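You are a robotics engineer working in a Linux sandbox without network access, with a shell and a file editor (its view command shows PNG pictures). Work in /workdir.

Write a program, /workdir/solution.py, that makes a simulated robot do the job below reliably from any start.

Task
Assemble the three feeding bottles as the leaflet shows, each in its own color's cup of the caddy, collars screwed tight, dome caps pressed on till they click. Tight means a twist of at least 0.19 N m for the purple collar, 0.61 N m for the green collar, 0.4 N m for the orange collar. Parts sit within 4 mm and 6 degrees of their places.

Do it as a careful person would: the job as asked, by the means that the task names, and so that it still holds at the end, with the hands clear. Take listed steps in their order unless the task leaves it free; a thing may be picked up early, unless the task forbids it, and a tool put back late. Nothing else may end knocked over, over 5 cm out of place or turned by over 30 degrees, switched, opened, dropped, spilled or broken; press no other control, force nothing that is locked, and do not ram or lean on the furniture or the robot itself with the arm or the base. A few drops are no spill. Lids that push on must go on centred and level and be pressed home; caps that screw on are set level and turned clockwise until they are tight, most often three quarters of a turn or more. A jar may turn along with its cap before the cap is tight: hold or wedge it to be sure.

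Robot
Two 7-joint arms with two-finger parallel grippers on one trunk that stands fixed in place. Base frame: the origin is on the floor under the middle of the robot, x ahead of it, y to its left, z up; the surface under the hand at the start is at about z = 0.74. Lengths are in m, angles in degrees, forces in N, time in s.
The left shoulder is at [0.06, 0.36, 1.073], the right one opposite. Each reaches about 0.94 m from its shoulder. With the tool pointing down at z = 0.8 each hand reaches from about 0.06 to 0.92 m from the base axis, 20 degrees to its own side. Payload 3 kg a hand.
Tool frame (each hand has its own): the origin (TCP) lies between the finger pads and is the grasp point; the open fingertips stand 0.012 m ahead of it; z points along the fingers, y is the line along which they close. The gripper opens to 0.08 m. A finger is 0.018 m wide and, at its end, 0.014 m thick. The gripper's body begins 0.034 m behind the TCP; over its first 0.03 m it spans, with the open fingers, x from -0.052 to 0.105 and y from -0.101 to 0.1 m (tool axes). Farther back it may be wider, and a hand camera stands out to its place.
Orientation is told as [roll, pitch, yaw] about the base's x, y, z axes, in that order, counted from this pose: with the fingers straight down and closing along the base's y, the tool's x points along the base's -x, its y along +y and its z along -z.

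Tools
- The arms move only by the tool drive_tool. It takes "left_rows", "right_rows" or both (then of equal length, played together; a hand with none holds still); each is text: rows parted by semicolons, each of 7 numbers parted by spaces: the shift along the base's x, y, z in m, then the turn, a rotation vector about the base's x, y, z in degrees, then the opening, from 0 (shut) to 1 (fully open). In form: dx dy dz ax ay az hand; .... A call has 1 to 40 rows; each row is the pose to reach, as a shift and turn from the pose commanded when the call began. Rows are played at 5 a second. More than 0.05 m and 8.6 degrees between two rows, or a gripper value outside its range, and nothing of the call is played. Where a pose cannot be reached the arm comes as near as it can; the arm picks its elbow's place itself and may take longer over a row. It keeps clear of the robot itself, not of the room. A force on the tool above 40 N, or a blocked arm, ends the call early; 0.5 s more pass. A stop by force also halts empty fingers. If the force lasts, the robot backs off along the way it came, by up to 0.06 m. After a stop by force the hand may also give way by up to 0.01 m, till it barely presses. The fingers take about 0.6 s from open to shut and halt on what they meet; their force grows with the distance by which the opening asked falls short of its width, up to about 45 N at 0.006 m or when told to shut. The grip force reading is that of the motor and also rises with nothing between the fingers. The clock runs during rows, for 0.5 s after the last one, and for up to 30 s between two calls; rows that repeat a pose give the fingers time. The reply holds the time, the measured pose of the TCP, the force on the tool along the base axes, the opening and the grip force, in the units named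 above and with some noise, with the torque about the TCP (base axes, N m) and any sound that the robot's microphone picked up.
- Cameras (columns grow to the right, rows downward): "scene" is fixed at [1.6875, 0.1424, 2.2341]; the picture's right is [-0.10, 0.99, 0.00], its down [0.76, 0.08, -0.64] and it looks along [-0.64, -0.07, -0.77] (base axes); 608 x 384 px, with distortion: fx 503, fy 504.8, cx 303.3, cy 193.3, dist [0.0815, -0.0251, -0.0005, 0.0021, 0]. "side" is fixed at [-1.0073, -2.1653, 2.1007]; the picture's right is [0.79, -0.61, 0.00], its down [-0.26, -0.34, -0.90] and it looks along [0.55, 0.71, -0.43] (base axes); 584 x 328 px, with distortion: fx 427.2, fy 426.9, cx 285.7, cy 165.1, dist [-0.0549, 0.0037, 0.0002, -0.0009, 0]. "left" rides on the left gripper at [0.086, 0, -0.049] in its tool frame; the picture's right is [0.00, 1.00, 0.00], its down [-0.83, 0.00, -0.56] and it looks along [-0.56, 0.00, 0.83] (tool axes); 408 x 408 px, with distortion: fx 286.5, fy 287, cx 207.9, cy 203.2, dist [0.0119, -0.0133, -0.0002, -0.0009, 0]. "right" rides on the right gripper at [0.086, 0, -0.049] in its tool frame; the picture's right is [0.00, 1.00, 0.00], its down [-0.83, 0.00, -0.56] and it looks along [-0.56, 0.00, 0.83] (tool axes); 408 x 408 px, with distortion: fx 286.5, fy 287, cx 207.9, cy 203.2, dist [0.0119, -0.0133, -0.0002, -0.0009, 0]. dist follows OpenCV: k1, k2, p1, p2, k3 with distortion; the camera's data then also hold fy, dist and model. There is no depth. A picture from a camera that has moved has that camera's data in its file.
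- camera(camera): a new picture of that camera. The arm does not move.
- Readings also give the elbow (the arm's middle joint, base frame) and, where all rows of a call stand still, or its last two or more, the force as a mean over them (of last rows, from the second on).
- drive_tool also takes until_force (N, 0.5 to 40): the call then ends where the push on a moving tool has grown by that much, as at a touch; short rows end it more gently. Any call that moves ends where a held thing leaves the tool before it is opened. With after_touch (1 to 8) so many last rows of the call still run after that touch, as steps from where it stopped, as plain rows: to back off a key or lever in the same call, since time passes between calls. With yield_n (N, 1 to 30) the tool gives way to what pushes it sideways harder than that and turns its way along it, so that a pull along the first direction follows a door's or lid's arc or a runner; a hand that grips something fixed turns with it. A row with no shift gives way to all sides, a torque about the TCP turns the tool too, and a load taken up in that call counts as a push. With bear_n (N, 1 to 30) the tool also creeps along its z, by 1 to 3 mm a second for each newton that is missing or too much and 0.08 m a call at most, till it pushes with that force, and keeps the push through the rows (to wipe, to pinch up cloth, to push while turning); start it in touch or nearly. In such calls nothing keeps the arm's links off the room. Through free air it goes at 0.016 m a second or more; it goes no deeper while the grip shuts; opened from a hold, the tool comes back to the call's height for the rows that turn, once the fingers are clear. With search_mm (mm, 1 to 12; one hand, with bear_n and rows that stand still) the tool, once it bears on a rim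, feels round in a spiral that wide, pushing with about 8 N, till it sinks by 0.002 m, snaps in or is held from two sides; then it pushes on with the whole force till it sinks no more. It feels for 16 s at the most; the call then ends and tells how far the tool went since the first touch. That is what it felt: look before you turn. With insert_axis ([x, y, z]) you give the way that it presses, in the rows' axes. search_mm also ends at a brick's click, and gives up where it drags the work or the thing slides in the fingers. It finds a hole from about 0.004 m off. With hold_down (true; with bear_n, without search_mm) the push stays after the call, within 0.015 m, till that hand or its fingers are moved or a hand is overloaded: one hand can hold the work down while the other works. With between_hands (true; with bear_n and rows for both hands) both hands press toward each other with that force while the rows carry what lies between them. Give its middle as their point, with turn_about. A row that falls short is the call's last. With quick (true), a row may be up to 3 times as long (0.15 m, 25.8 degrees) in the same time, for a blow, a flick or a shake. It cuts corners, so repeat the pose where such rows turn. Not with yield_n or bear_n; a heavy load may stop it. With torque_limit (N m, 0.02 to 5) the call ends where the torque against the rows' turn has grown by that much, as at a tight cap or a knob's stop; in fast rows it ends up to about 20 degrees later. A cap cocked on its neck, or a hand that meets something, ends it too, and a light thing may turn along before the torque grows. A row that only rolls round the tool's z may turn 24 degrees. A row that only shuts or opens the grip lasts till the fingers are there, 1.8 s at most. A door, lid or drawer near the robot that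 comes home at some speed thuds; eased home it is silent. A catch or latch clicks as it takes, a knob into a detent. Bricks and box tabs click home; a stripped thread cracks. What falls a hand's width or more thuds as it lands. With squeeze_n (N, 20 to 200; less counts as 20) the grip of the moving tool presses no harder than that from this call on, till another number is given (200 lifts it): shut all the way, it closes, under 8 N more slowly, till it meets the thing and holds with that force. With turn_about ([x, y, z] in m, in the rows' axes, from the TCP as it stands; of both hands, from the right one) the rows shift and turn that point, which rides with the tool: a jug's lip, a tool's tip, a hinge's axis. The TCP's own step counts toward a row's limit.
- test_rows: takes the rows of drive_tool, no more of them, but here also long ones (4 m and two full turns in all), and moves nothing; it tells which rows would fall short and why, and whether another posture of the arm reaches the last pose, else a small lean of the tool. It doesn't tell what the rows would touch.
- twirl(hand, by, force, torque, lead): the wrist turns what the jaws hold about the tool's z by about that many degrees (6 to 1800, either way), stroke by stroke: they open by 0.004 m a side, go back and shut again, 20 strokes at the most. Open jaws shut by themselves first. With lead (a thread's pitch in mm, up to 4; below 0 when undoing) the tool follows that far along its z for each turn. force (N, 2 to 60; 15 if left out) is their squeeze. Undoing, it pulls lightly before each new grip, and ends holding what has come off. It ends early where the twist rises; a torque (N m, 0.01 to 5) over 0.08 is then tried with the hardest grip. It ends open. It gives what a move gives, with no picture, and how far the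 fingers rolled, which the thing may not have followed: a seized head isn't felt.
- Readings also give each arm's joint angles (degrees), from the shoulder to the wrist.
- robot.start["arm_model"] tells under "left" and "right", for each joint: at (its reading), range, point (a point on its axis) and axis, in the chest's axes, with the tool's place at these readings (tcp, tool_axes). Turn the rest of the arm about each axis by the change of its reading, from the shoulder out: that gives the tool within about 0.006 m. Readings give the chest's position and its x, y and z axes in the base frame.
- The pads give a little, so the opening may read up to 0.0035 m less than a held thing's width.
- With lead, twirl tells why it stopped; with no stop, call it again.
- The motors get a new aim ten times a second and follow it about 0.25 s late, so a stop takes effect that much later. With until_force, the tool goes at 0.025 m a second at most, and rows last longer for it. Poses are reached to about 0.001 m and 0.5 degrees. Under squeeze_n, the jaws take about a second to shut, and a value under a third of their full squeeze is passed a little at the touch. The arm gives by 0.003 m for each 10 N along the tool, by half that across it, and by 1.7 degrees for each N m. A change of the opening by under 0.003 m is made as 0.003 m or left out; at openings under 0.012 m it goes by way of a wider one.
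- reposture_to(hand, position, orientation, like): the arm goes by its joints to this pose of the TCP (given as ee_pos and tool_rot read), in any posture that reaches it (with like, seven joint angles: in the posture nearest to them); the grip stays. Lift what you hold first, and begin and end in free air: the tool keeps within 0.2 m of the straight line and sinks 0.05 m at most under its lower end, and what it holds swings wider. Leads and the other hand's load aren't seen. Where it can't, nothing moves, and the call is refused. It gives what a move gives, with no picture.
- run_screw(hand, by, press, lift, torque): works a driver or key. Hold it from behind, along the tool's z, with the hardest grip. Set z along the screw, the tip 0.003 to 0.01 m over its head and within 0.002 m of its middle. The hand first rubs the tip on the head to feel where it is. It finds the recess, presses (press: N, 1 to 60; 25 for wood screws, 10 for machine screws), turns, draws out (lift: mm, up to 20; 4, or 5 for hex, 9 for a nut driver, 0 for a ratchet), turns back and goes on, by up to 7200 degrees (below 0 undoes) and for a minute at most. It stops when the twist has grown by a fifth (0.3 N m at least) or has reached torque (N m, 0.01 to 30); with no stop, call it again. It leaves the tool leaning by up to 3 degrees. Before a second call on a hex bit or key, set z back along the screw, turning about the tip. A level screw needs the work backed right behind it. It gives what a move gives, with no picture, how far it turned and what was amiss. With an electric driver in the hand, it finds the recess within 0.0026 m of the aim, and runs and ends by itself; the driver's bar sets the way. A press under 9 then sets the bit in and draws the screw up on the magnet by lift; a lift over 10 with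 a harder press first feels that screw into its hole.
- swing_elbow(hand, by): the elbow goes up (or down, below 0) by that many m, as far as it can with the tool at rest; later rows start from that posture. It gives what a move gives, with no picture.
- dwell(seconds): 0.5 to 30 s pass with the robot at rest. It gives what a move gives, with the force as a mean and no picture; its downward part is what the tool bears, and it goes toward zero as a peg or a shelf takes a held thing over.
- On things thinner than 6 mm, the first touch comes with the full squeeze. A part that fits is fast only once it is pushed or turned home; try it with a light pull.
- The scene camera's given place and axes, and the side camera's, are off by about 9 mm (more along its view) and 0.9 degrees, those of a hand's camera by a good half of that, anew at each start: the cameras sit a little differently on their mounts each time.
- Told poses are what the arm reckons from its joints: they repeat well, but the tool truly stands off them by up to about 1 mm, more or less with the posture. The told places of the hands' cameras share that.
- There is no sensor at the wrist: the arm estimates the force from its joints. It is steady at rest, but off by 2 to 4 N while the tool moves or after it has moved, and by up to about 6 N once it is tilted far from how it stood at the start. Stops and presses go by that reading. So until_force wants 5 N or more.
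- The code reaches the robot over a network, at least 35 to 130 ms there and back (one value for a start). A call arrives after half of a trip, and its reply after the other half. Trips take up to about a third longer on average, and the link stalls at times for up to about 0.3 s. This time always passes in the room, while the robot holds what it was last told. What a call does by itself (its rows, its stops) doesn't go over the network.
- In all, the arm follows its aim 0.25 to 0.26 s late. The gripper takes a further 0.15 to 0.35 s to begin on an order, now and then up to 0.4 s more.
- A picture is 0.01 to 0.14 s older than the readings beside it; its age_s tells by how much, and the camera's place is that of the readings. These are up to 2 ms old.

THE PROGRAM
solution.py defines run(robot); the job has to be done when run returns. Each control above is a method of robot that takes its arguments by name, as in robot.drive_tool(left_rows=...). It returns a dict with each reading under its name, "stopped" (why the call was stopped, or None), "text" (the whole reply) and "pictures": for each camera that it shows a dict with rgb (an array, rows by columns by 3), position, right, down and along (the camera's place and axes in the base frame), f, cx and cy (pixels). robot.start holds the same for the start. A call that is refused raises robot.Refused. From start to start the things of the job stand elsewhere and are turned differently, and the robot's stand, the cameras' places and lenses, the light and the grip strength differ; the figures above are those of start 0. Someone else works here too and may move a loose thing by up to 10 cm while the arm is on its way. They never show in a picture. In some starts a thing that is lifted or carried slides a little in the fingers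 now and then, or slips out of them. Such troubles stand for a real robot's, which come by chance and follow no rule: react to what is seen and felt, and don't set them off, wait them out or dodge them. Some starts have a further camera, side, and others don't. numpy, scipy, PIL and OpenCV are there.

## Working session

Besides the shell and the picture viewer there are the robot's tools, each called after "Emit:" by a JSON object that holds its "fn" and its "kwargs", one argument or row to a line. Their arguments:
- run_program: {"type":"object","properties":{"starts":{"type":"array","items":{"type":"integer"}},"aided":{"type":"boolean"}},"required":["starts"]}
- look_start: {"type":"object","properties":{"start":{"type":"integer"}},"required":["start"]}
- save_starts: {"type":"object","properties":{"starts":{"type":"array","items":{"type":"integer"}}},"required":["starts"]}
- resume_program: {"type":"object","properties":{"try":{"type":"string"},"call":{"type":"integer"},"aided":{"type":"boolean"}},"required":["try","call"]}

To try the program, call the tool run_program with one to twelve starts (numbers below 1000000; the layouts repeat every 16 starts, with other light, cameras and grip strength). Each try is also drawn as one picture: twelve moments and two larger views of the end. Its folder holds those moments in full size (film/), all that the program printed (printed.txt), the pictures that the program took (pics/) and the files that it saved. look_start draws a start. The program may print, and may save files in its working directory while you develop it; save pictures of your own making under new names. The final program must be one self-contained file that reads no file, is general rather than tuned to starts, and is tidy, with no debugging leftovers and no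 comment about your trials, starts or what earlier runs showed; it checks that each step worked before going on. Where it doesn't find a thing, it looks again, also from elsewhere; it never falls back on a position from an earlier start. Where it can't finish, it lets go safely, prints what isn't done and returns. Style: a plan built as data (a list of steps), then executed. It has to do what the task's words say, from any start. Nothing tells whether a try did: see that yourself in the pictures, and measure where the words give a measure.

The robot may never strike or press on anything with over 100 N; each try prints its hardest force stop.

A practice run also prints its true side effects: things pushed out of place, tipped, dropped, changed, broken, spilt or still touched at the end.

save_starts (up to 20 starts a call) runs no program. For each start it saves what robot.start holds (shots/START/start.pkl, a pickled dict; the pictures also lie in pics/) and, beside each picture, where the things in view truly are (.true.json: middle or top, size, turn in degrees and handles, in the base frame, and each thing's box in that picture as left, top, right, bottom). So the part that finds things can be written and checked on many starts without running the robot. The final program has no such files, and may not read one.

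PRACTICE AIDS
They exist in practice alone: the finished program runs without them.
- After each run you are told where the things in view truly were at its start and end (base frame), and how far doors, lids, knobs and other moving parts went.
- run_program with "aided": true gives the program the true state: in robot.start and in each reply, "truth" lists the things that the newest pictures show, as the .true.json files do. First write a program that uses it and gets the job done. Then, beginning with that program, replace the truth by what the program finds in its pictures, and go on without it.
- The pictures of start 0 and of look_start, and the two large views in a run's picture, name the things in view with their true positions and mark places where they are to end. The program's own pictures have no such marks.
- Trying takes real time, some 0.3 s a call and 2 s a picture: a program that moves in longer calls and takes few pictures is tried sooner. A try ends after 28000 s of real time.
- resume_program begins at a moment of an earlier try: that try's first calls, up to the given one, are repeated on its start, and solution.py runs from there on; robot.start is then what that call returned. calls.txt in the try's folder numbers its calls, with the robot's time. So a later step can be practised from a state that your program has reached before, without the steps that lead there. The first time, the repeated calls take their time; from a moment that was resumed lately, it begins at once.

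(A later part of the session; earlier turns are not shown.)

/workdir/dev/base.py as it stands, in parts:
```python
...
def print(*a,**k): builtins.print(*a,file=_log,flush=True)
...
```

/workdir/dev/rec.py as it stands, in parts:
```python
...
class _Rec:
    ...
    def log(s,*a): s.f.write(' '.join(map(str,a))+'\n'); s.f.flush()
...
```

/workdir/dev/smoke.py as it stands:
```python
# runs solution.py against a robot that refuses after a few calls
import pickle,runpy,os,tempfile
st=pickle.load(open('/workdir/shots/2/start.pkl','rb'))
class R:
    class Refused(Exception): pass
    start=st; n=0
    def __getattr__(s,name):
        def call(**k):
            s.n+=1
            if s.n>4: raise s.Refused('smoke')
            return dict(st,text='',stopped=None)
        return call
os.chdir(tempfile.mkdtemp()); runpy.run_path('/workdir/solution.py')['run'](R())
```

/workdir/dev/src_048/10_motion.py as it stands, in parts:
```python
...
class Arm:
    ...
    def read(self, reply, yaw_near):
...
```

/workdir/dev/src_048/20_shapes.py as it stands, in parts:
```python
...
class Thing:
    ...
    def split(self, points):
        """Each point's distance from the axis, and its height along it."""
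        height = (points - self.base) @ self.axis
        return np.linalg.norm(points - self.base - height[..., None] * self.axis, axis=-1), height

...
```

Emit:
{"fn": "run_program", "kwargs": {
  "starts": [412,210,215,232,221,214],
  "aided": true
}}

```text
start 412: the program ran to its end; ended at 1160 s after 790 calls; force stops 0; side effects: none; picture: runs/050_start412/film.png
truly, at the start (base frame, m): bottle caddy middle [0.656, -0.051, 0.758], turned 0.0 degrees; purple feeding bottle middle [0.653, 0.134, 0.793], turned -139.0 degrees; bottle nipple middle [0.411, -0.227, 0.762], turned -66.0 degrees; green feeding bottle middle [0.476, -0.122, 0.793], turned -5.0 degrees; bottle nipple middle [0.673, 0.293, 0.762], turned 34.0 degrees; orange feeding bottle middle [0.789, 0.205, 0.793], turned -12.0 degrees; bottle nipple middle [0.676, -0.213, 0.762], turned 50.0 degrees; purple collar middle [0.774, -0.448, 0.752], turned 45.0 degrees; purple dome cap middle [0.437, -0.007, 0.76], turned -74.0 degrees; green collar middle [0.458, 0.113, 0.752], turned -38.0 degrees; green dome cap middle [0.348, -0.34, 0.76], turned -96.0 degrees; orange collar middle [0.5, -0.264, 0.752], turned 78.0 degrees; orange dome cap middle [0.581, -0.21, 0.76], turned 2.0 degrees
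truly, at the end (base frame, m): bottle caddy middle [0.658, -0.053, 0.758], turned 1.0 degrees; purple feeding bottle middle [0.574, -0.054, 0.802], turned 68.0 degrees; bottle nipple middle [0.574, -0.053, 0.872], turned 171.0 degrees; green feeding bottle middle [0.658, -0.053, 0.802], turned 133.0 degrees; bottle nipple middle [0.742, -0.05, 0.872], turned -25.0 degrees; orange feeding bottle middle [0.742, -0.05, 0.802], turned -64.0 degrees; bottle nipple middle [0.657, -0.053, 0.872], turned -160.0 degrees; purple collar middle [0.574, -0.054, 0.856], turned 76.0 degrees; purple dome cap middle [0.574, -0.054, 0.882], turned -85.0 degrees; green collar middle [0.658, -0.053, 0.856], turned -119.0 degrees; green dome cap middle [0.658, -0.053, 0.882], turned -77.0 degrees; orange collar middle [0.742, -0.05, 0.856], turned -161.0 degrees; orange dome cap middle [0.742, -0.05, 0.882], turned 14.0 degrees
Done. (0 setbacks)

start 210: the program ran to its end; ended at 1340 s after 857 calls; force stops 1, the hardest at 40 N; side effects: none; picture: runs/050_start210/film.png
truly, at the start (base frame, m): bottle caddy middle [0.853, 0.124, 0.758], turned 93.0 degrees; purple feeding bottle middle [0.673, -0.052, 0.793], turned 84.0 degrees; bottle nipple middle [0.801, -0.319, 0.762], turned 15.0 degrees; green feeding bottle middle [0.846, -0.233, 0.793], turned 133.0 degrees; bottle nipple middle [0.718, 0.056, 0.762], turned -118.0 degrees; orange feeding bottle middle [0.584, 0.135, 0.793], turned -172.0 degrees; bottle nipple middle [0.726, -0.386, 0.762], turned -61.0 degrees; purple collar middle [0.501, 0.006, 0.752], turned 0.0 degrees; purple dome cap middle [0.805, 0.385, 0.76], turned 148.0 degrees; green collar middle [0.675, 0.335, 0.752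], turned 29.0 degrees; green dome cap middle [0.651, -0.185, 0.76], turned 160.0 degrees; orange collar middle [0.719, -0.295, 0.752], turned -51.0 degrees; orange dome cap middle [0.668, 0.152, 0.76], turned 96.0 degrees
truly, at the end (base frame, m): bottle caddy middle [0.809, 0.131, 0.758], turned 73.0 degrees; purple feeding bottle middle [0.785, 0.052, 0.802], turned -120.0 degrees; green feeding bottle middle [0.809, 0.13, 0.802], turned -55.0 degrees; orange feeding bottle middle [0.835, 0.213, 0.802], turned -99.0 degrees; purple collar middle [0.785, 0.052, 0.856], turned -114.0 degrees; purple dome cap middle [0.785, 0.052, 0.882], turned 123.0 degrees; green collar middle [0.809, 0.13, 0.856], turned -46.0 degrees; green dome cap middle [0.809, 0.13, 0.882], turned -147.0 degrees; orange collar middle [0.835, 0.213, 0.856], turned -177.0 degrees; orange dome cap middle [0.835, 0.213, 0.882], turned 124.0 degrees
Done. (1 setbacks)

start 215: the program ran to its end; ended at 1066 s after 721 calls; force stops 0; side effects: none; picture: runs/050_start215/film.png
truly, at the start (base frame, m): bottle caddy middle [0.715, -0.095, 0.758], turned -90.0 degrees; purple feeding bottle middle [0.624, 0.242, 0.793], turned -17.0 degrees; bottle nipple middle [0.694, -0.375, 0.762], turned 12.0 degrees; green feeding bottle middle [0.356, -0.265, 0.793], turned -13.0 degrees; bottle nipple middle [0.756, 0.252, 0.762], turned -42.0 degrees; orange feeding bottle middle [0.75, 0.134, 0.793], turned -179.0 degrees; bottle nipple middle [0.562, -0.345, 0.762], turned -59.0 degrees; purple collar middle [0.736, -0.295, 0.752], turned -91.0 degrees; purple dome cap middle [0.611, -0.197, 0.76], turned -48.0 degrees; green collar middle [0.615, 0.081, 0.752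], turned 148.0 degrees; green dome cap middle [0.502, -0.123, 0.76], turned -23.0 degrees; orange collar middle [0.846, -0.354, 0.752], turned 112.0 degrees; orange dome cap middle [0.532, 0.169, 0.76], turned -102.0 degrees
truly, at the end (base frame, m): bottle caddy middle [0.714, -0.094, 0.758], turned -90.0 degrees; purple feeding bottle middle [0.715, -0.007, 0.802], turned 67.0 degrees; bottle nipple middle [0.714, -0.181, 0.872], turned -178.0 degrees; green feeding bottle middle [0.716, -0.093, 0.802], turned 137.0 degrees; bottle nipple middle [0.714, -0.007, 0.872], turned 49.0 degrees; orange feeding bottle middle [0.714, -0.18, 0.802], turned -63.0 degrees; bottle nipple middle [0.716, -0.093, 0.872], turned 106.0 degrees; purple collar middle [0.715, -0.007, 0.856], turned -107.0 degrees; purple dome cap middle [0.715, -0.007, 0.882], turned -37.0 degrees; green collar middle [0.716, -0.093, 0.856], turned 29.0 degrees; green dome cap middle [0.716, -0.093, 0.882], turned -26.0 degrees; orange collar middle [0.714, -0.18, 0.856], turned 66.0 degrees; orange dome cap middle [0.714, -0.18, 0.882], turned -115.0 degrees
Done. (1 setbacks)

start 232: the program ran to its end; ended at 1048 s after 692 calls; force stops 0; side effects: none; picture: runs/050_start232/film.png
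truly, at the start (base frame, m): bottle caddy middle [0.723, -0.054, 0.758], turned 143.0 degrees; purple feeding bottle middle [0.463, -0.054, 0.793], turned 158.0 degrees; bottle nipple middle [0.743, -0.384, 0.762], turned -36.0 degrees; green feeding bottle middle [0.831, -0.237, 0.793], turned -76.0 degrees; bottle nipple middle [0.858, 0.205, 0.762], turned -142.0 degrees; orange feeding bottle middle [0.693, 0.185, 0.793], turned -133.0 degrees; bottle nipple middle [0.63, -0.276, 0.762], turned -67.0 degrees; purple collar middle [0.436, -0.322, 0.752], turned -142.0 degrees; purple dome cap middle [0.595, 0.324, 0.76], turned 128.0 degrees; green collar middle [0.534, 0.032, 0.752], turned -86.0 degrees; green dome cap middle [0.537, -0.296, 0.76], turned 6.0 degrees; orange collar middle [0.74, -0.288, 0.752], turned 14.0 degrees; orange dome cap middle [0.465, -0.169, 0.76], turned -145.0 degrees
truly, at the end (base frame, m): bottle caddy middle [0.723, -0.054, 0.758], turned 143.0 degrees; purple feeding bottle middle [0.792, -0.104, 0.802], turned -79.0 degrees; bottle nipple middle [0.725, -0.054, 0.872], turned 14.0 degrees; green feeding bottle middle [0.724, -0.054, 0.802], turned -20.0 degrees; bottle nipple middle [0.655, -0.004, 0.872], turned -18.0 degrees; orange feeding bottle middle [0.656, -0.005, 0.802], turned -5.0 degrees; bottle nipple middle [0.792, -0.105, 0.872], turned 81.0 degrees; purple collar middle [0.792, -0.104, 0.856], turned 143.0 degrees; purple dome cap middle [0.792, -0.104, 0.882], turned 87.0 degrees; green collar middle [0.724, -0.054, 0.856], turned 132.0 degrees; green dome cap middle [0.724, -0.054, 0.882], turned 23.0 degrees; orange collar middle [0.656, -0.005, 0.856], turned -65.0 degrees; orange dome cap middle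 [0.656, -0.005, 0.882], turned -138.0 degrees
Done. (0 setbacks)

start 221: the program ran to its end; ended at 1237 s after 820 calls; force stops 0; side effects: none; picture: runs/050_start221/film.png
truly, at the start (base frame, m): bottle caddy middle [0.69, -0.09, 0.758], turned -90.0 degrees; purple feeding bottle middle [0.575, -0.1, 0.793], turned -162.0 degrees; bottle nipple middle [0.512, -0.185, 0.762], turned -112.0 degrees; green feeding bottle middle [0.584, -0.332, 0.793], turned -168.0 degrees; bottle nipple middle [0.783, -0.089, 0.762], turned 1.0 degrees; orange feeding bottle middle [0.673, 0.186, 0.793], turned -25.0 degrees; bottle nipple middle [0.586, -0.211, 0.762], turned 77.0 degrees; purple collar middle [0.723, -0.361, 0.752], turned 77.0 degrees; purple dome cap middle [0.48, -0.016, 0.76], turned 121.0 degrees; green collar middle [0.363, -0.004, 0.752], turned -138.0 degrees; green dome cap middle [0.471, -0.439, 0.76], turned 2.0 degrees; orange collar middle [0.639, -0.459, 0.752], turned 89.0 degrees; orange dome cap middle [0.399, -0.18, 0.76], turned 40.0 degrees
truly, at the end (base frame, m): bottle caddy middle [0.69, -0.09, 0.758], turned -90.0 degrees; purple feeding bottle middle [0.691, -0.004, 0.802], turned -23.0 degrees; green feeding bottle middle [0.691, -0.09, 0.802], turned -49.0 degrees; bottle nipple middle [0.692, -0.005, 0.872], turned 167.0 degrees; orange feeding bottle middle [0.69, -0.176, 0.802], turned 121.0 degrees; bottle nipple middle [0.691, -0.09, 0.872], turned -177.0 degrees; purple collar middle [0.691, -0.004, 0.856], turned 24.0 degrees; purple dome cap middle [0.691, -0.004, 0.882], turned 107.0 degrees; green collar middle [0.691, -0.09, 0.856], turned 126.0 degrees; green dome cap middle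 [0.691, -0.09, 0.882], turned 37.0 degrees; orange collar middle [0.69, -0.176, 0.856], turned 57.0 degrees; orange dome cap middle [0.69, -0.176, 0.882], turned 39.0 degrees
Done. (2 setbacks)

start 214: the program ran to its end; ended at 940 s after 627 calls; force stops 0; side effects: none; picture: runs/050_start214/film.png
truly, at the start (base frame, m): bottle caddy middle [0.39, -0.136, 0.758], turned 30.0 degrees; purple feeding bottle middle [0.578, 0.162, 0.793], turned 92.0 degrees; bottle nipple middle [0.591, -0.338, 0.762], turned 52.0 degrees; green feeding bottle middle [0.607, -0.184, 0.793], turned -173.0 degrees; bottle nipple middle [0.757, 0.001, 0.762], turned -34.0 degrees; orange feeding bottle middle [0.482, 0.202, 0.793], turned -40.0 degrees; bottle nipple middle [0.664, -0.499, 0.762], turned 157.0 degrees; purple collar middle [0.754, -0.086, 0.752], turned 139.0 degrees; purple dome cap middle [0.631, -0.026, 0.76], turned 137.0 degrees; green collar middle [0.511, 0.054, 0.752], turned 124.0 degrees; green dome cap middle [0.671, -0.28, 0.76], turned 25.0 degrees; orange collar middle [0.583, -0.451, 0.752], turned 60.0 degrees; orange dome cap middle [0.737, 0.142, 0.76], turned 98.0 degrees
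truly, at the end (base frame, m): bottle caddy middle [0.39, -0.135, 0.758], turned 30.0 degrees; purple feeding bottle middle [0.318, -0.178, 0.802], turned -173.0 degrees; bottle nipple middle [0.317, -0.178, 0.872], turned -132.0 degrees; green feeding bottle middle [0.39, -0.135, 0.802], turned 15.0 degrees; bottle nipple middle [0.39, -0.134, 0.872], turned 113.0 degrees; orange feeding bottle middle [0.464, -0.091, 0.802], turned 99.0 degrees; bottle nipple middle [0.464, -0.092, 0.872], turned 21.0 degrees; purple collar middle [0.318, -0.178, 0.856], turned 60.0 degrees; purple dome cap middle [0.318, -0.178, 0.882], turned 141.0 degrees; green collar middle [0.39, -0.135, 0.856], turned 59.0 degrees; green dome cap middle [0.39, -0.135, 0.882], turned 52.0 degrees; orange collar middle [0.464, -0.091, 0.856], turned 47.0 degrees; orange dome cap middle [0.464, -0.091, 0.882], turned 86.0 degrees
Done. (0 setbacks)
```

```bash
cd /workdir; for s in 412 210 215 232 221 214; do echo "== $s"; grep -E "^!!" runs/050_start$s/log.txt | cut -c1-140; python - <<E
import re
L=open('runs/050_start$s/log.txt').read().split('\n'); on=0; out=[]
for l in L:
    if l.startswith('== press_top'): on=1; out.append('|'+l.split()[2][0]); z0=None
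    elif l.startswith(('== cap','== recover')): on=0
    if not on: continue
    m=re.match(r'#\d+ \[\d+\] ([LR]) \d+r p=(\[.*?\]) r=(\[.*?\]) F=(\[.*?\])',l)
    if m: p,F=eval(m[2]),eval(m[4])
    if 'sight' in l: out.append(re.sub(r'.*sight (\w).*s=(\S+) err=(\[.*?\]) tilt=(\d+).*',r'\1 s=\2 e=\3 t=\4',l))
    if l.startswith('== press '): out.append(f'touch {p[2]}')
    if 'heard' in l: out.append(f'snap z={p[2]} F={F[2]}')
    if '40' in l and 'stopped' in l: out.append(l)
print(' '.join(out))
E
done; grep -n -B8 -A6 "above 40\|over 40\|40 N" runs/050_start210/log.txt | sed -E 's/ q=\[[^]]*\]//' | cut -c1-200 | head -40
```

```text
== 412
|p T s=0.60 e=[ 2.5 -0.7  1.2] t=0 touch 0.9165 snap z=0.9151 F=11.3 |g T s=0.53 e=[ 2.9 -0.7  1.2] t=0 touch 0.9167 snap z=0.9152 F=22.6 |o T s=0.58 e=[ 3.1 -1.2  1.2] t=0 touch 0.9167 snap z=0.9154 F=13.3
== 210
!! setback in take something on the table has been moved
|p T s=0.48 e=[-1.   0.5  1.2] t=0 touch 0.9158 snap z=0.9148 F=19.9 |g T s=0.30 e=[-1.   0.5  1.2] t=0 touch 0.9161 snap z=0.9147 F=19.8 |o F s=0.31 e=[ 0.7 -0.3  1.2] t=0 touch 0.9159 snap z=0.9147 F=19.9
== 215
!! setback in align_cameras something on the table has been moved
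|p T s=0.61 e=[-3.2 -0.5  1.2] t=0 touch 0.9153 snap z=0.9139 F=23.8 |g T s=0.57 e=[-3.6 -0.4  1.2] t=0 touch 0.9154 snap z=0.914 F=24.5 |o T s=0.77 e=[-3.  -0.6  1.2] t=0 touch 0.9152 snap z=0.9139 F=14.4
== 232
|p T s=0.54 e=[-2.5 -0.4  1.2] t=0 touch 0.9155 snap z=0.9141 F=21.9 |g T s=0.60 e=[-1.1  0.3  1.2] t=0 touch 0.9155 snap z=0.9139 F=15.3 |o T s=0.31 e=[-1.2  0.3  1.2] t=0 touch 0.9156 snap z=0.9139 F=17.1
== 221
!! setback in set_down stopped in row 4 (left hand): the held thing left the tool; the commanded pose is now the measured one
!! setback in take something on the table has been moved
|p T s=0.73 e=[-1.2 -1.4  1.2] t=0 touch 0.9154 snap z=0.9143 F=16.5 |g T s=0.63 e=[-1.2 -0.5  1.2] t=0 touch 0.9157 snap z=0.9147 F=20.6 |o T s=0.84 e=[-2.1 -1.2  1.2] t=0 touch 0.9155 snap z=0.9142 F=21.3
== 214
|p T s=0.89 e=[-0.6  1.4  1.2] t=0 touch 0.9154 snap z=0.9144 F=18.0 |g T s=0.78 e=[-0.5  1.5  1.2] t=0 touch 0.9157 snap z=0.9143 F=15.1 |o T s=0.56 e=[0.  0.3 1.2] t=0 touch 0.9158 snap z=0.9144 F=16.3
142-#94 [156] L 4r p=[0.7846, 0.0516, 0.8657] r=[0.2, 0.0, -23.1] F=[-1.1, -0.4, -0.9] Tz=-0.13 w=0.0426 
143-#95 [157] L 7r p=[0.7849, 0.0516, 0.8622] r=[0.2, 0.0, -23.1] F=[-0.3, -1.2, -0.2] Tz=0.04 w=0.0426 {'until_force': 6.0}
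144-    >> stopped in row 4 (left hand): touch
145-#96 [158] L 4r p=[0.7847, 0.0487, 0.8658] r=[0.2, 0.0, -23.1] F=[-0.6, -0.1, 0.6] Tz=-0.12 w=0.0426 
146-#97 [160] L 7r p=[0.7855, 0.0487, 0.8623] r=[0.2, 0.0, -23.1] F=[-0.1, 0.9, -1.0] Tz=-0.03 w=0.0426 {'until_force': 6.0}
147-    >> stopped in row 4 (left hand): touch
148-#98 [161] L 4r p=[0.7867, 0.0511, 0.866] r=[0.2, 0.0, -23.1] F=[-1.9, 1.0, -2.1] Tz=-0.06 w=0.0426 
149-#99 [162] L 7r p=[0.7866, 0.0509, 0.8624] r=[0.2, 0.0, -23.1] F=[-1.3, 0.6, -2.3] Tz=0.02 w=0.0426 {'until_force': 6.0}
150:    >> stopped in row 3 (left hand): the force on the tool passed its limit at 40 N (the readings are from after the stop); the commanded pose is now the measured one
151-#100 [164] L 4r p=[0.7829, 0.0519, 0.8664] r=[0.2, 0.0, -23.1] F=[0.8, 1.4, -0.6] Tz=0.09 w=0.0426 
152-#101 [165] L 7r p=[0.7833, 0.0517, 0.8621] r=[0.2, 0.0, -23.1] F=[-0.6, 0.2, 0.8] Tz=-0.04 w=0.0426 {'until_force': 6.0}
153-    >> stopped in row 4 (left hand): touch
154-#102 [166] L 4r p=[0.7826, 0.0486, 0.8662] r=[0.4, 0.0, -23.1] F=[-0.7, 2.4, -1.4] Tz=-0.06 w=0.0426 
155-#103 [168] L 7r p=[0.7837, 0.0482, 0.8623] r=[0.3, 0.0, -23.1] F=[0.1, 2.0, -0.8] Tz=0.02 w=0.0426 {'until_force': 6.0}
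156-    >> stopped in row 4 (left hand): touch
```

```bash
cd /workdir && cat dev/mk.sh && dev/mk.sh final && wc -l solution.py && awk 'length>100' solution.py | wc -l && python3 -m pyflakes solution.py; cp -r dev/src dev/src_051; tail -30 solution.py; grep -n -i "chaos\|nopress\|truth\|open(" solution.py
```

```text
#!/bin/sh
# mk.sh [final | "CHAOS dict" max seed]
cd /workdir/dev
if [ "$1" = final ]; then cat src/*.py > ../solution.py; else cat src/*.py rec.py hook.py > ../solution.py; printf "CHAOS=${1:-None}\nCHAOS_MAX=${2:-0}\nCHAOS_SEED=${3:-0}\n" >> ../solution.py; fi
python -c "import ast;ast.parse(open('/workdir/solution.py').read())" && wc -l ../solution.py
python -m pyflakes ../solution.py 2>/dev/null | head
python smoke.py 2>&1 | tail -3 | cut -c1-200
2193 ../solution.py
looking round: smoke
looking round: smoke
Not done: everything.
2193 solution.py
0
                return step
            stuck.add(step.colour)
    return None


def attempt(job, aim, action, *arguments):
    """Run one action of the job. True if it worked."""
    try:
        getattr(job, action)(*arguments)
    except (Setback, job.robot.Refused, ValueError, LookupError) as trouble:
        print(f'{aim}: {trouble}')
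        return False
    return True


def run(robot):
    job, plan, tries = Job(robot), build_plan(), Counter()
    if not any(attempt(job, 'looking round', 'survey') for _ in range(2)):
        print('Not done: everything.')
        return
    while step := next_step(plan, job.done, tries):
        tries[step] += 1
        if attempt(job, step.aim, *step.call):
            job.done.add(step.call)
        else:
            any(attempt(job, 'recovering', 'recover') for _ in range(2))
    for arm in job.arms:
        attempt(job, 'clearing the hands', 'free_hand', arm)
    undone = [step.aim for step in plan if step.call not in job.done]
    print('Not done: ' + '; '.join(undone) if undone else 'Done.')
python3.13: No module named pyflakes
```

Emit:
{"fn": "run_program", "kwargs": {
  "starts": [512,513,514,515,516,517,518,519,520,521,524,527]
}}

```text
start 512: the program ran to its end; ended at 1093 s after 708 calls; force stops 0; side effects: none; picture: runs/051_start512/film.png
truly, at the start (base frame, m): bottle caddy middle [0.682, -0.079, 0.758], turned -102.0 degrees; purple feeding bottle middle [0.669, 0.267, 0.793], turned 149.0 degrees; bottle nipple middle [0.441, -0.01, 0.762], turned -59.0 degrees; green feeding bottle middle [0.532, -0.329, 0.793], turned 37.0 degrees; bottle nipple middle [0.529, 0.16, 0.762], turned 173.0 degrees; orange feeding bottle middle [0.631, 0.386, 0.793], turned 165.0 degrees; bottle nipple middle [0.474, -0.155, 0.762], turned -87.0 degrees; purple collar middle [0.863, -0.268, 0.752], turned -164.0 degrees; purple dome cap middle [0.605, 0.171, 0.76], turned -12.0 degrees; green collar middle [0.708, 0.175, 0.752], turned -33.0 degrees; green dome cap middle [0.664, -0.326, 0.76], turned 128.0 degrees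; orange collar middle [0.389, -0.326, 0.752], turned -81.0 degrees; orange dome cap middle [0.567, -0.058, 0.76], turned 15.0 degrees; leaflet middle [0.918, 0.014, 0.873], turned -94.0 degrees
truly, at the end (base frame, m): bottle caddy middle [0.683, -0.079, 0.758], turned -102.0 degrees; purple feeding bottle middle [0.699, 0.005, 0.802], turned -90.0 degrees; green feeding bottle middle [0.683, -0.079, 0.802], turned 106.0 degrees; orange feeding bottle middle [0.664, -0.161, 0.802], turned -113.0 degrees; purple collar middle [0.699, 0.005, 0.856], turned 105.0 degrees; purple dome cap middle [0.699, 0.005, 0.882], turned -21.0 degrees; green collar middle [0.683, -0.079, 0.856], turned -152.0 degrees; green dome cap middle [0.683, -0.079, 0.882], turned 149.0 degrees; orange collar middle [0.664, -0.161, 0.856], turned -146.0 degrees; orange dome cap middle [0.664, -0.161, 0.882], turned 14.0 degrees
bottle on the green cup: stopped in row 3 (right hand): the held thing left the tool; the commanded pose is now the measured one
Done.

start 513: the program ran to its end; ended at 1200 s after 779 calls; force stops 0; side effects: none; picture: runs/051_start513/film.png
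truly, at the start (base frame, m): bottle caddy middle [0.713, 0.005, 0.758], turned -101.0 degrees; purple feeding bottle middle [0.601, 0.236, 0.793], turned -83.0 degrees; bottle nipple middle [0.44, -0.191, 0.762], turned -79.0 degrees; green feeding bottle middle [0.677, -0.269, 0.793], turned -176.0 degrees; bottle nipple middle [0.556, -0.012, 0.762], turned 144.0 degrees; orange feeding bottle middle [0.737, 0.198, 0.793], turned -93.0 degrees; bottle nipple middle [0.629, -0.177, 0.762], turned 44.0 degrees; purple collar middle [0.53, -0.211, 0.752], turned -79.0 degrees; purple dome cap middle [0.442, 0.124, 0.76], turned 144.0 degrees; green collar middle [0.498, 0.229, 0.752], turned -3.0 degrees; green dome cap middle [0.726, -0.179, 0.76], turned -27.0 degrees; orange collar middle [0.764, -0.329, 0.752], turned -59.0 degrees; orange dome cap middle [0.6, 0.088, 0.76], turned -15.0 degrees; leaflet middle [0.902, 0.075, 0.873], turned -88.0 degrees
truly, at the end (base frame, m): bottle caddy middle [0.713, 0.005, 0.758], turned -101.0 degrees; purple feeding bottle middle [0.73, 0.087, 0.802], turned 46.0 degrees; bottle nipple middle [0.697, -0.076, 0.872], turned 61.0 degrees; green feeding bottle middle [0.712, 0.004, 0.802], turned 75.0 degrees; bottle nipple middle [0.73, 0.088, 0.872], turned -86.0 degrees; orange feeding bottle middle [0.697, -0.077, 0.802], turned 151.0 degrees; bottle nipple middle [0.713, 0.005, 0.872], turned -77.0 degrees; purple collar middle [0.73, 0.087, 0.856], turned -170.0 degrees; purple dome cap middle [0.73, 0.087, 0.882], turned 153.0 degrees; green collar middle [0.712, 0.004, 0.856], turned -65.0 degrees; green dome cap middle [0.712, 0.004, 0.882], turned -64.0 degrees; orange collar middle [0.697, -0.077, 0.856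], turned -117.0 degrees; orange dome cap middle [0.697, -0.077, 0.882], turned -29.0 degrees
bottle on the orange cup: stopped in row 4 (left hand): the held thing left the tool; the commanded pose is now the measured one
nipple on the purple cup: the fingers do not hold the nipple
Done.

start 514: the program ran to its end; ended at 1305 s after 787 calls; force stops 0; side effects: none; picture: runs/051_start514/film.png
truly, at the start (base frame, m): bottle caddy middle [0.853, 0.124, 0.758], turned 93.0 degrees; purple feeding bottle middle [0.673, -0.052, 0.793], turned 84.0 degrees; bottle nipple middle [0.801, -0.319, 0.762], turned 15.0 degrees; green feeding bottle middle [0.846, -0.233, 0.793], turned 133.0 degrees; bottle nipple middle [0.718, 0.056, 0.762], turned -118.0 degrees; orange feeding bottle middle [0.584, 0.135, 0.793], turned -172.0 degrees; bottle nipple middle [0.726, -0.386, 0.762], turned -61.0 degrees; purple collar middle [0.501, 0.006, 0.752], turned 0.0 degrees; purple dome cap middle [0.805, 0.385, 0.76], turned 148.0 degrees; green collar middle [0.675, 0.335, 0.752], turned 29.0 degrees; green dome cap middle [0.651, -0.185, 0.76], turned 160.0 degrees; orange collar middle [0.719, -0.295, 0.752], turned -51.0 degrees; orange dome cap middle [0.668, 0.152, 0.76], turned 96.0 degrees
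truly, at the end (base frame, m): bottle caddy middle [0.809, 0.13, 0.758], turned 76.0 degrees; purple feeding bottle middle [0.788, 0.049, 0.802], turned -126.0 degrees; bottle nipple middle [0.787, 0.05, 0.872], turned -167.0 degrees; green feeding bottle middle [0.809, 0.13, 0.802], turned -128.0 degrees; bottle nipple middle [0.831, 0.212, 0.872], turned -42.0 degrees; orange feeding bottle middle [0.83, 0.212, 0.802], turned -103.0 degrees; bottle nipple middle [0.809, 0.131, 0.872], turned 0.0 degrees; purple collar middle [0.788, 0.049, 0.856], turned -100.0 degrees; purple dome cap middle [0.788, 0.049, 0.882], turned 122.0 degrees; green collar middle [0.809, 0.13, 0.856], turned -127.0 degrees; green dome cap middle [0.809, 0.13, 0.882], turned 149.0 degrees; orange collar middle [0.83, 0.212, 0.856], turned 120.0 degrees; orange dome cap middle [0.83, 0.212, 0.882], turned 74.0 degrees
caddy within reach: something on the table has been moved
Done.

start 515: the program ran to its end; ended at 1247 s after 804 calls; force stops 0; side effects: none; picture: runs/051_start515/film.png
truly, at the start (base frame, m): bottle caddy middle [0.681, -0.172, 0.758], turned -84.0 degrees; purple feeding bottle middle [0.744, 0.092, 0.793], turned -164.0 degrees; bottle nipple middle [0.718, -0.362, 0.762], turned 42.0 degrees; green feeding bottle middle [0.686, -0.515, 0.793], turned -111.0 degrees; bottle nipple middle [0.538, -0.016, 0.762], turned 2.0 degrees; orange feeding bottle middle [0.843, 0.145, 0.793], turned -161.0 degrees; bottle nipple middle [0.546, -0.268, 0.762], turned 157.0 degrees; purple collar middle [0.453, -0.533, 0.752], turned 51.0 degrees; purple dome cap middle [0.504, -0.095, 0.76], turned 162.0 degrees; green collar middle [0.561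, 0.112, 0.752], turned -116.0 degrees; green dome cap middle [0.414, -0.114, 0.76], turned -127.0 degrees; orange collar middle [0.842, -0.485, 0.752], turned -44.0 degrees; orange dome cap middle [0.456, -0.255, 0.76], turned -61.0 degrees
truly, at the end (base frame, m): bottle caddy middle [0.682, -0.171, 0.758], turned -84.0 degrees; purple feeding bottle middle [0.672, -0.088, 0.802], turned -39.0 degrees; bottle nipple middle [0.689, -0.257, 0.872], turned 141.0 degrees; green feeding bottle middle [0.681, -0.172, 0.802], turned -43.0 degrees; bottle nipple middle [0.672, -0.089, 0.872], turned 77.0 degrees; orange feeding bottle middle [0.69, -0.257, 0.802], turned -166.0 degrees; bottle nipple middle [0.68, -0.172, 0.872], turned -145.0 degrees; purple collar middle [0.672, -0.088, 0.856], turned 29.0 degrees; purple dome cap middle [0.672, -0.088, 0.882], turned 158.0 degrees; green collar middle [0.681, -0.172, 0.856], turned 65.0 degrees; green dome cap middle [0.681, -0.172, 0.882], turned -127.0 degrees; orange collar middle [0.69, -0.257, 0.856], turned 125.0 degrees; orange dome cap middle [0.69, -0.257, 0.882], turned -35.0 degrees
bottle on the orange cup: something on the table has been moved
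bottle on the orange cup: stopped in row 4 (right hand): the held thing left the tool; the commanded pose is now the measured one
Done.

start 516: the program ran to its end; ended at 1018 s after 657 calls; force stops 1, the hardest at 40 N; side effects: none; picture: runs/051_start516/film.png
truly, at the start (base frame, m): bottle caddy middle [0.466, 0.156, 0.758], turned 134.0 degrees; purple feeding bottle middle [0.608, -0.04, 0.793], turned 103.0 degrees; bottle nipple middle [0.558, -0.269, 0.762], turned -179.0 degrees; green feeding bottle middle [0.85, -0.298, 0.793], turned 36.0 degrees; bottle nipple middle [0.65, 0.194, 0.762], turned -34.0 degrees; orange feeding bottle middle [0.774, 0.34, 0.793], turned 39.0 degrees; bottle nipple middle [0.602, -0.118, 0.762], turned 71.0 degrees; purple collar middle [0.436, -0.244, 0.752], turned -71.0 degrees; purple dome cap middle [0.616, 0.344, 0.76], turned 145.0 degrees; green collar middle [0.409, 0.337, 0.752], turned -49.0 degrees; green dome cap middle [0.659, -0.229, 0.76], turned 65.0 degrees; orange collar middle [0.693, -0.416, 0.752], turned 52.0 degrees; orange dome cap middle [0.343, -0.106, 0.76], turned -172.0 degrees
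truly, at the end (base frame, m): bottle caddy middle [0.466, 0.155, 0.758], turned 134.0 degrees; purple feeding bottle middle [0.525, 0.095, 0.802], turned -109.0 degrees; bottle nipple middle [0.406, 0.216, 0.872], turned -4.0 degrees; green feeding bottle middle [0.466, 0.154, 0.802], turned -108.0 degrees; bottle nipple middle [0.525, 0.094, 0.872], turned 86.0 degrees; orange feeding bottle middle [0.406, 0.216, 0.802], turned 161.0 degrees; bottle nipple middle [0.466, 0.155, 0.872], turned -92.0 degrees; purple collar middle [0.525, 0.095, 0.856], turned -93.0 degrees; purple dome cap middle [0.525, 0.095, 0.882], turned 117.0 degrees; green collar middle [0.466, 0.154, 0.856], turned -104.0 degrees; green dome cap middle [0.466, 0.154, 0.882], turned 90.0 degrees; orange collar middle [0.406, 0.216, 0.856], turned 13.0 degrees; orange dome cap middle [0.406, 0.216, 0.882], turned -135.0 degrees
Done.

start 517: the program ran to its end; ended at 1093 s after 704 calls; force stops 0; side effects: none; picture: runs/051_start517/film.png
truly, at the start (base frame, m): bottle caddy middle [0.708, -0.162, 0.758], turned -86.0 degrees; purple feeding bottle middle [0.524, 0.257, 0.793], turned -48.0 degrees; bottle nipple middle [0.801, -0.292, 0.762], turned 97.0 degrees; green feeding bottle middle [0.585, -0.207, 0.793], turned -152.0 degrees; bottle nipple middle [0.599, -0.096, 0.762], turned 144.0 degrees; orange feeding bottle middle [0.689, 0.163, 0.793], turned 26.0 degrees; bottle nipple middle [0.48, 0.004, 0.762], turned -89.0 degrees; purple collar middle [0.454, -0.232, 0.752], turned 154.0 degrees; purple dome cap middle [0.708, 0.035, 0.76], turned 12.0 degrees; green collar middle [0.531, 0.164, 0.752], turned -91.0 degrees; green dome cap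 middle [0.586, -0.465, 0.76], turned -78.0 degrees; orange collar middle [0.721, -0.437, 0.752], turned 162.0 degrees; orange dome cap middle [0.443, -0.118, 0.76], turned -2.0 degrees; leaflet middle [0.914, -0.04, 0.873], turned -91.0 degrees
truly, at the end (base frame, m): bottle caddy middle [0.708, -0.162, 0.758], turned -86.0 degrees; purple feeding bottle middle [0.701, -0.077, 0.802], turned -44.0 degrees; bottle nipple middle [0.714, -0.249, 0.872], turned -102.0 degrees; green feeding bottle middle [0.708, -0.162, 0.802], turned 164.0 degrees; bottle nipple middle [0.7, -0.077, 0.872], turned 177.0 degrees; orange feeding bottle middle [0.715, -0.248, 0.802], turned 150.0 degrees; bottle nipple middle [0.707, -0.162, 0.872], turned -67.0 degrees; purple collar middle [0.701, -0.077, 0.856], turned -23.0 degrees; purple dome cap middle [0.701, -0.077, 0.882], turned -6.0 degrees; green collar middle [0.708, -0.162, 0.856], turned 90.0 degrees; green dome cap middle [0.708, -0.162, 0.882], turned -32.0 degrees; orange collar middle [0.715, -0.248, 0.856], turned 126.0 degrees; orange dome cap middle [0.715, -0.248, 0.882], turned 2.0 degrees
bottle on the green cup: stopped in row 4 (right hand): the held thing left the tool; the commanded pose is now the measured one
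Done.

start 518: the program ran to its end; ended at 1016 s after 660 calls; force stops 0; side effects: none; picture: runs/051_start518/film.png
truly, at the start (base frame, m): bottle caddy middle [0.39, -0.136, 0.758], turned 30.0 degrees; purple feeding bottle middle [0.578, 0.162, 0.793], turned 92.0 degrees; bottle nipple middle [0.591, -0.338, 0.762], turned 52.0 degrees; green feeding bottle middle [0.607, -0.184, 0.793], turned -173.0 degrees; bottle nipple middle [0.757, 0.001, 0.762], turned -34.0 degrees; orange feeding bottle middle [0.482, 0.202, 0.793], turned -40.0 degrees; bottle nipple middle [0.664, -0.499, 0.762], turned 157.0 degrees; purple collar middle [0.754, -0.086, 0.752], turned 139.0 degrees; purple dome cap middle [0.631, -0.027, 0.76], turned 137.0 degrees; green collar middle [0.511, 0.054, 0.752], turned 124.0 degrees; green dome cap middle [0.671, -0.28, 0.76], turned 25.0 degrees; orange collar middle [0.583, -0.451, 0.752], turned 60.0 degrees; orange dome cap middle [0.737, 0.142, 0.76], turned 98.0 degrees; leaflet middle [0.925, -0.119, 0.873], turned -92.0 degrees
truly, at the end (base frame, m): bottle caddy middle [0.39, -0.136, 0.758], turned 30.0 degrees; purple feeding bottle middle [0.317, -0.18, 0.802], turned -176.0 degrees; bottle nipple middle [0.318, -0.18, 0.872], turned -138.0 degrees; green feeding bottle middle [0.392, -0.136, 0.802], turned 10.0 degrees; bottle nipple middle [0.392, -0.136, 0.872], turned 102.0 degrees; orange feeding bottle middle [0.464, -0.092, 0.802], turned 89.0 degrees; bottle nipple middle [0.464, -0.091, 0.872], turned -48.0 degrees; purple collar middle [0.317, -0.18, 0.856], turned -29.0 degrees; purple dome cap middle [0.317, -0.18, 0.882], turned 141.0 degrees; green collar middle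 [0.392, -0.136, 0.856], turned -27.0 degrees; green dome cap middle [0.392, -0.136, 0.882], turned 45.0 degrees; orange collar middle [0.464, -0.092, 0.856], turned 47.0 degrees; orange dome cap middle [0.464, -0.092, 0.882], turned 86.0 degrees
collar on the purple cup: something on the table has been moved
Done.

start 519: the program ran to its end; ended at 1087 s after 719 calls; force stops 0; side effects: none; picture: runs/051_start519/film.png
truly, at the start (base frame, m): bottle caddy middle [0.715, -0.095, 0.758], turned -90.0 degrees; purple feeding bottle middle [0.624, 0.242, 0.793], turned -17.0 degrees; bottle nipple middle [0.694, -0.375, 0.762], turned 12.0 degrees; green feeding bottle middle [0.356, -0.265, 0.793], turned -13.0 degrees; bottle nipple middle [0.756, 0.252, 0.762], turned -42.0 degrees; orange feeding bottle middle [0.75, 0.134, 0.793], turned -179.0 degrees; bottle nipple middle [0.562, -0.345, 0.762], turned -59.0 degrees; purple collar middle [0.736, -0.295, 0.752], turned -91.0 degrees; purple dome cap middle [0.611, -0.197, 0.76], turned -48.0 degrees; green collar middle [0.615, 0.081, 0.752], turned 148.0 degrees; green dome cap middle [0.502, -0.123, 0.76], turned -23.0 degrees; orange collar middle [0.846, -0.354, 0.752], turned 112.0 degrees; orange dome cap middle [0.532, 0.169, 0.76], turned -102.0 degrees; leaflet middle [0.934, -0.022, 0.873], turned -93.0 degrees
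truly, at the end (base frame, m): bottle caddy middle [0.716, -0.094, 0.758], turned -90.0 degrees; purple feeding bottle middle [0.716, -0.009, 0.802], turned 65.0 degrees; bottle nipple middle [0.715, -0.179, 0.872], turned 167.0 degrees; green feeding bottle middle [0.716, -0.095, 0.802], turned 140.0 degrees; bottle nipple middle [0.716, -0.008, 0.872], turned 55.0 degrees; orange feeding bottle middle [0.715, -0.179, 0.802], turned -83.0 degrees; bottle nipple middle [0.717, -0.094, 0.872], turned 119.0 degrees; purple collar middle [0.716, -0.009, 0.856], turned -106.0 degrees; purple dome cap middle [0.716, -0.009, 0.882], turned -37.0 degrees; green collar middle [0.716, -0.095, 0.856], turned 31.0 degrees; green dome cap middle [0.716, -0.095, 0.882], turned -29.0 degrees; orange collar middle [0.715, -0.179, 0.856], turned 61.0 degrees; orange dome cap middle [0.715, -0.179, 0.882], turned -124.0 degrees
cameras aligned: something on the table has been moved
Done.

start 520: the program ran to its end; ended at 1075 s after 679 calls; force stops 0; side effects: none; picture: runs/051_start520/film.png
truly, at the start (base frame, m): bottle caddy middle [0.723, -0.055, 0.758], turned 143.0 degrees; purple feeding bottle middle [0.463, -0.054, 0.793], turned 158.0 degrees; bottle nipple middle [0.743, -0.384, 0.762], turned -36.0 degrees; green feeding bottle middle [0.831, -0.238, 0.793], turned -76.0 degrees; bottle nipple middle [0.858, 0.205, 0.762], turned -142.0 degrees; orange feeding bottle middle [0.693, 0.184, 0.793], turned -133.0 degrees; bottle nipple middle [0.63, -0.277, 0.762], turned -67.0 degrees; purple collar middle [0.436, -0.322, 0.752], turned -142.0 degrees; purple dome cap middle [0.596, 0.323, 0.76], turned 128.0 degrees; green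 collar middle [0.534, 0.031, 0.752], turned -86.0 degrees; green dome cap middle [0.537, -0.296, 0.76], turned 6.0 degrees; orange collar middle [0.74, -0.289, 0.752], turned 14.0 degrees; orange dome cap middle [0.465, -0.169, 0.76], turned -145.0 degrees
truly, at the end (base frame, m): bottle caddy middle [0.723, -0.055, 0.758], turned 144.0 degrees; purple feeding bottle middle [0.791, -0.105, 0.802], turned -129.0 degrees; bottle nipple middle [0.723, -0.055, 0.872], turned 19.0 degrees; green feeding bottle middle [0.723, -0.056, 0.802], turned -22.0 degrees; orange feeding bottle middle [0.654, -0.004, 0.802], turned -120.0 degrees; bottle nipple middle [0.791, -0.106, 0.872], turned 34.0 degrees; purple collar middle [0.791, -0.105, 0.856], turned 133.0 degrees; purple dome cap middle [0.791, -0.105, 0.882], turned 92.0 degrees; green collar middle [0.723, -0.056, 0.856], turned 132.0 degrees; green dome cap middle [0.723, -0.056, 0.882], turned 23.0 degrees; orange collar middle [0.654, -0.004, 0.856], turned -162.0 degrees; orange dome cap middle [0.654, -0.004, 0.882], turned -148.0 degrees
Done.

start 521: the program ran to its end; ended at 1085 s after 687 calls; force stops 0; side effects: none; picture: runs/051_start521/film.png
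truly, at the start (base frame, m): bottle caddy middle [0.754, -0.004, 0.758], turned -100.0 degrees; purple feeding bottle middle [0.72, 0.215, 0.793], turned 5.0 degrees; bottle nipple middle [0.703, -0.374, 0.762], turned 93.0 degrees; green feeding bottle middle [0.621, -0.23, 0.793], turned 63.0 degrees; bottle nipple middle [0.621, 0.092, 0.762], turned 28.0 degrees; orange feeding bottle middle [0.361, 0.103, 0.793], turned -33.0 degrees; bottle nipple middle [0.639, -0.056, 0.762], turned 62.0 degrees; purple collar middle [0.499, -0.276, 0.752], turned -160.0 degrees; purple dome cap middle [0.46, 0.313, 0.76], turned -134.0 degrees; green collar middle [0.767, 0.311, 0.752], turned 76.0 degrees; green dome cap middle [0.592, -0.371, 0.76], turned 57.0 degrees; orange collar middle [0.902, -0.317, 0.752], turned 3.0 degrees; orange dome cap middle [0.527, -0.122, 0.76], turned -93.0 degrees
truly, at the end (base frame, m): bottle caddy middle [0.754, -0.004, 0.758], turned -99.0 degrees; purple feeding bottle middle [0.767, 0.079, 0.802], turned 132.0 degrees; green feeding bottle middle [0.752, -0.004, 0.802], turned -43.0 degrees; orange feeding bottle middle [0.74, -0.088, 0.802], turned 82.0 degrees; bottle nipple middle [0.753, -0.003, 0.872], turned -60.0 degrees; purple collar middle [0.767, 0.079, 0.856], turned 125.0 degrees; purple dome cap middle [0.767, 0.079, 0.882], turned -149.0 degrees; green collar middle [0.752, -0.004, 0.856], turned 43.0 degrees; green dome cap middle [0.752, -0.004, 0.882], turned 85.0 degrees; orange collar middle [0.74, -0.088, 0.856], turned -70.0 degrees; orange dome cap middle [0.74, -0.088, 0.882], turned -98.0 degrees
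Done.

start 524: the program ran to its end; ended at 1095 s after 675 calls; force stops 0; side effects: none; picture: runs/051_start524/film.png
truly, at the start (base frame, m): bottle caddy middle [0.656, -0.051, 0.758], turned 0.0 degrees; purple feeding bottle middle [0.653, 0.134, 0.793], turned -139.0 degrees; bottle nipple middle [0.411, -0.227, 0.762], turned -66.0 degrees; green feeding bottle middle [0.476, -0.122, 0.793], turned -5.0 degrees; bottle nipple middle [0.673, 0.293, 0.762], turned 34.0 degrees; orange feeding bottle middle [0.789, 0.205, 0.793], turned -12.0 degrees; bottle nipple middle [0.676, -0.213, 0.762], turned 50.0 degrees; purple collar middle [0.774, -0.448, 0.752], turned 45.0 degrees; purple dome cap middle [0.437, -0.007, 0.76], turned -74.0 degrees; green collar middle [0.458, 0.113, 0.752], turned -38.0 degrees; green dome cap middle [0.348, -0.34, 0.76], turned -96.0 degrees; orange collar middle [0.5, -0.264, 0.752], turned 78.0 degrees; orange dome cap middle [0.581, -0.21, 0.76], turned 2.0 degrees
truly, at the end (base frame, m): bottle caddy middle [0.657, -0.051, 0.758], turned 0.0 degrees; purple feeding bottle middle [0.573, -0.05, 0.802], turned -129.0 degrees; bottle nipple middle [0.572, -0.05, 0.872], turned -29.0 degrees; green feeding bottle middle [0.657, -0.051, 0.802], turned 37.0 degrees; bottle nipple middle [0.744, -0.051, 0.872], turned 119.0 degrees; orange feeding bottle middle [0.743, -0.051, 0.802], turned 93.0 degrees; bottle nipple middle [0.658, -0.052, 0.872], turned 116.0 degrees; purple collar middle [0.573, -0.05, 0.856], turned -103.0 degrees; purple dome cap middle [0.573, -0.05, 0.882], turned -69.0 degrees; green collar middle [0.657, -0.051, 0.856], turned 160.0 degrees; green dome cap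 middle [0.657, -0.051, 0.882], turned -74.0 degrees; orange collar middle [0.743, -0.051, 0.856], turned 18.0 degrees; orange dome cap middle [0.743, -0.051, 0.882], turned 10.0 degrees
nipple on the orange cup: something on the table has been moved
Done.

start 527: the program ran to its end; ended at 962 s after 638 calls; force stops 0; side effects: none; picture: runs/051_start527/film.png
truly, at the start (base frame, m): bottle caddy middle [0.685, -0.052, 0.758], turned -90.0 degrees; purple feeding bottle middle [0.862, 0.24, 0.793], turned -55.0 degrees; bottle nipple middle [0.566, 0.025, 0.762], turned -170.0 degrees; green feeding bottle middle [0.696, -0.447, 0.793], turned 157.0 degrees; bottle nipple middle [0.443, 0.023, 0.762], turned 176.0 degrees; orange feeding bottle middle [0.398, 0.209, 0.793], turned 169.0 degrees; bottle nipple middle [0.43, -0.202, 0.762], turned -87.0 degrees; purple collar middle [0.673, -0.287, 0.752], turned 73.0 degrees; purple dome cap middle [0.69, 0.19, 0.76], turned 112.0 degrees; green collar middle [0.547, 0.209, 0.752], turned 34.0 degrees; green dome cap middle [0.518, -0.095, 0.76], turned -147.0 degrees; orange collar middle [0.519, -0.222, 0.752], turned -16.0 degrees; orange dome cap middle [0.596, 0.363, 0.76], turned 122.0 degrees
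truly, at the end (base frame, m): bottle caddy middle [0.683, -0.051, 0.758], turned -89.0 degrees; purple feeding bottle middle [0.682, 0.034, 0.802], turned -52.0 degrees; bottle nipple middle [0.682, 0.034, 0.872], turned -143.0 degrees; green feeding bottle middle [0.682, -0.052, 0.802], turned -16.0 degrees; bottle nipple middle [0.682, -0.053, 0.872], turned -33.0 degrees; orange feeding bottle middle [0.684, -0.135, 0.802], turned 179.0 degrees; bottle nipple middle [0.685, -0.135, 0.872], turned -47.0 degrees; purple collar middle [0.682, 0.034, 0.856], turned -71.0 degrees; purple dome cap middle [0.682, 0.034, 0.882], turned 100.0 degrees; green collar middle [0.682, -0.052, 0.856], turned -80.0 degrees; green dome cap middle [0.682, -0.052, 0.882], turned -150.0 degrees; orange collar middle [0.684, -0.135, 0.856], turned 175.0 degrees; orange dome cap middle [0.684, -0.135, 0.882], turned 83.0 degrees
Done.
```

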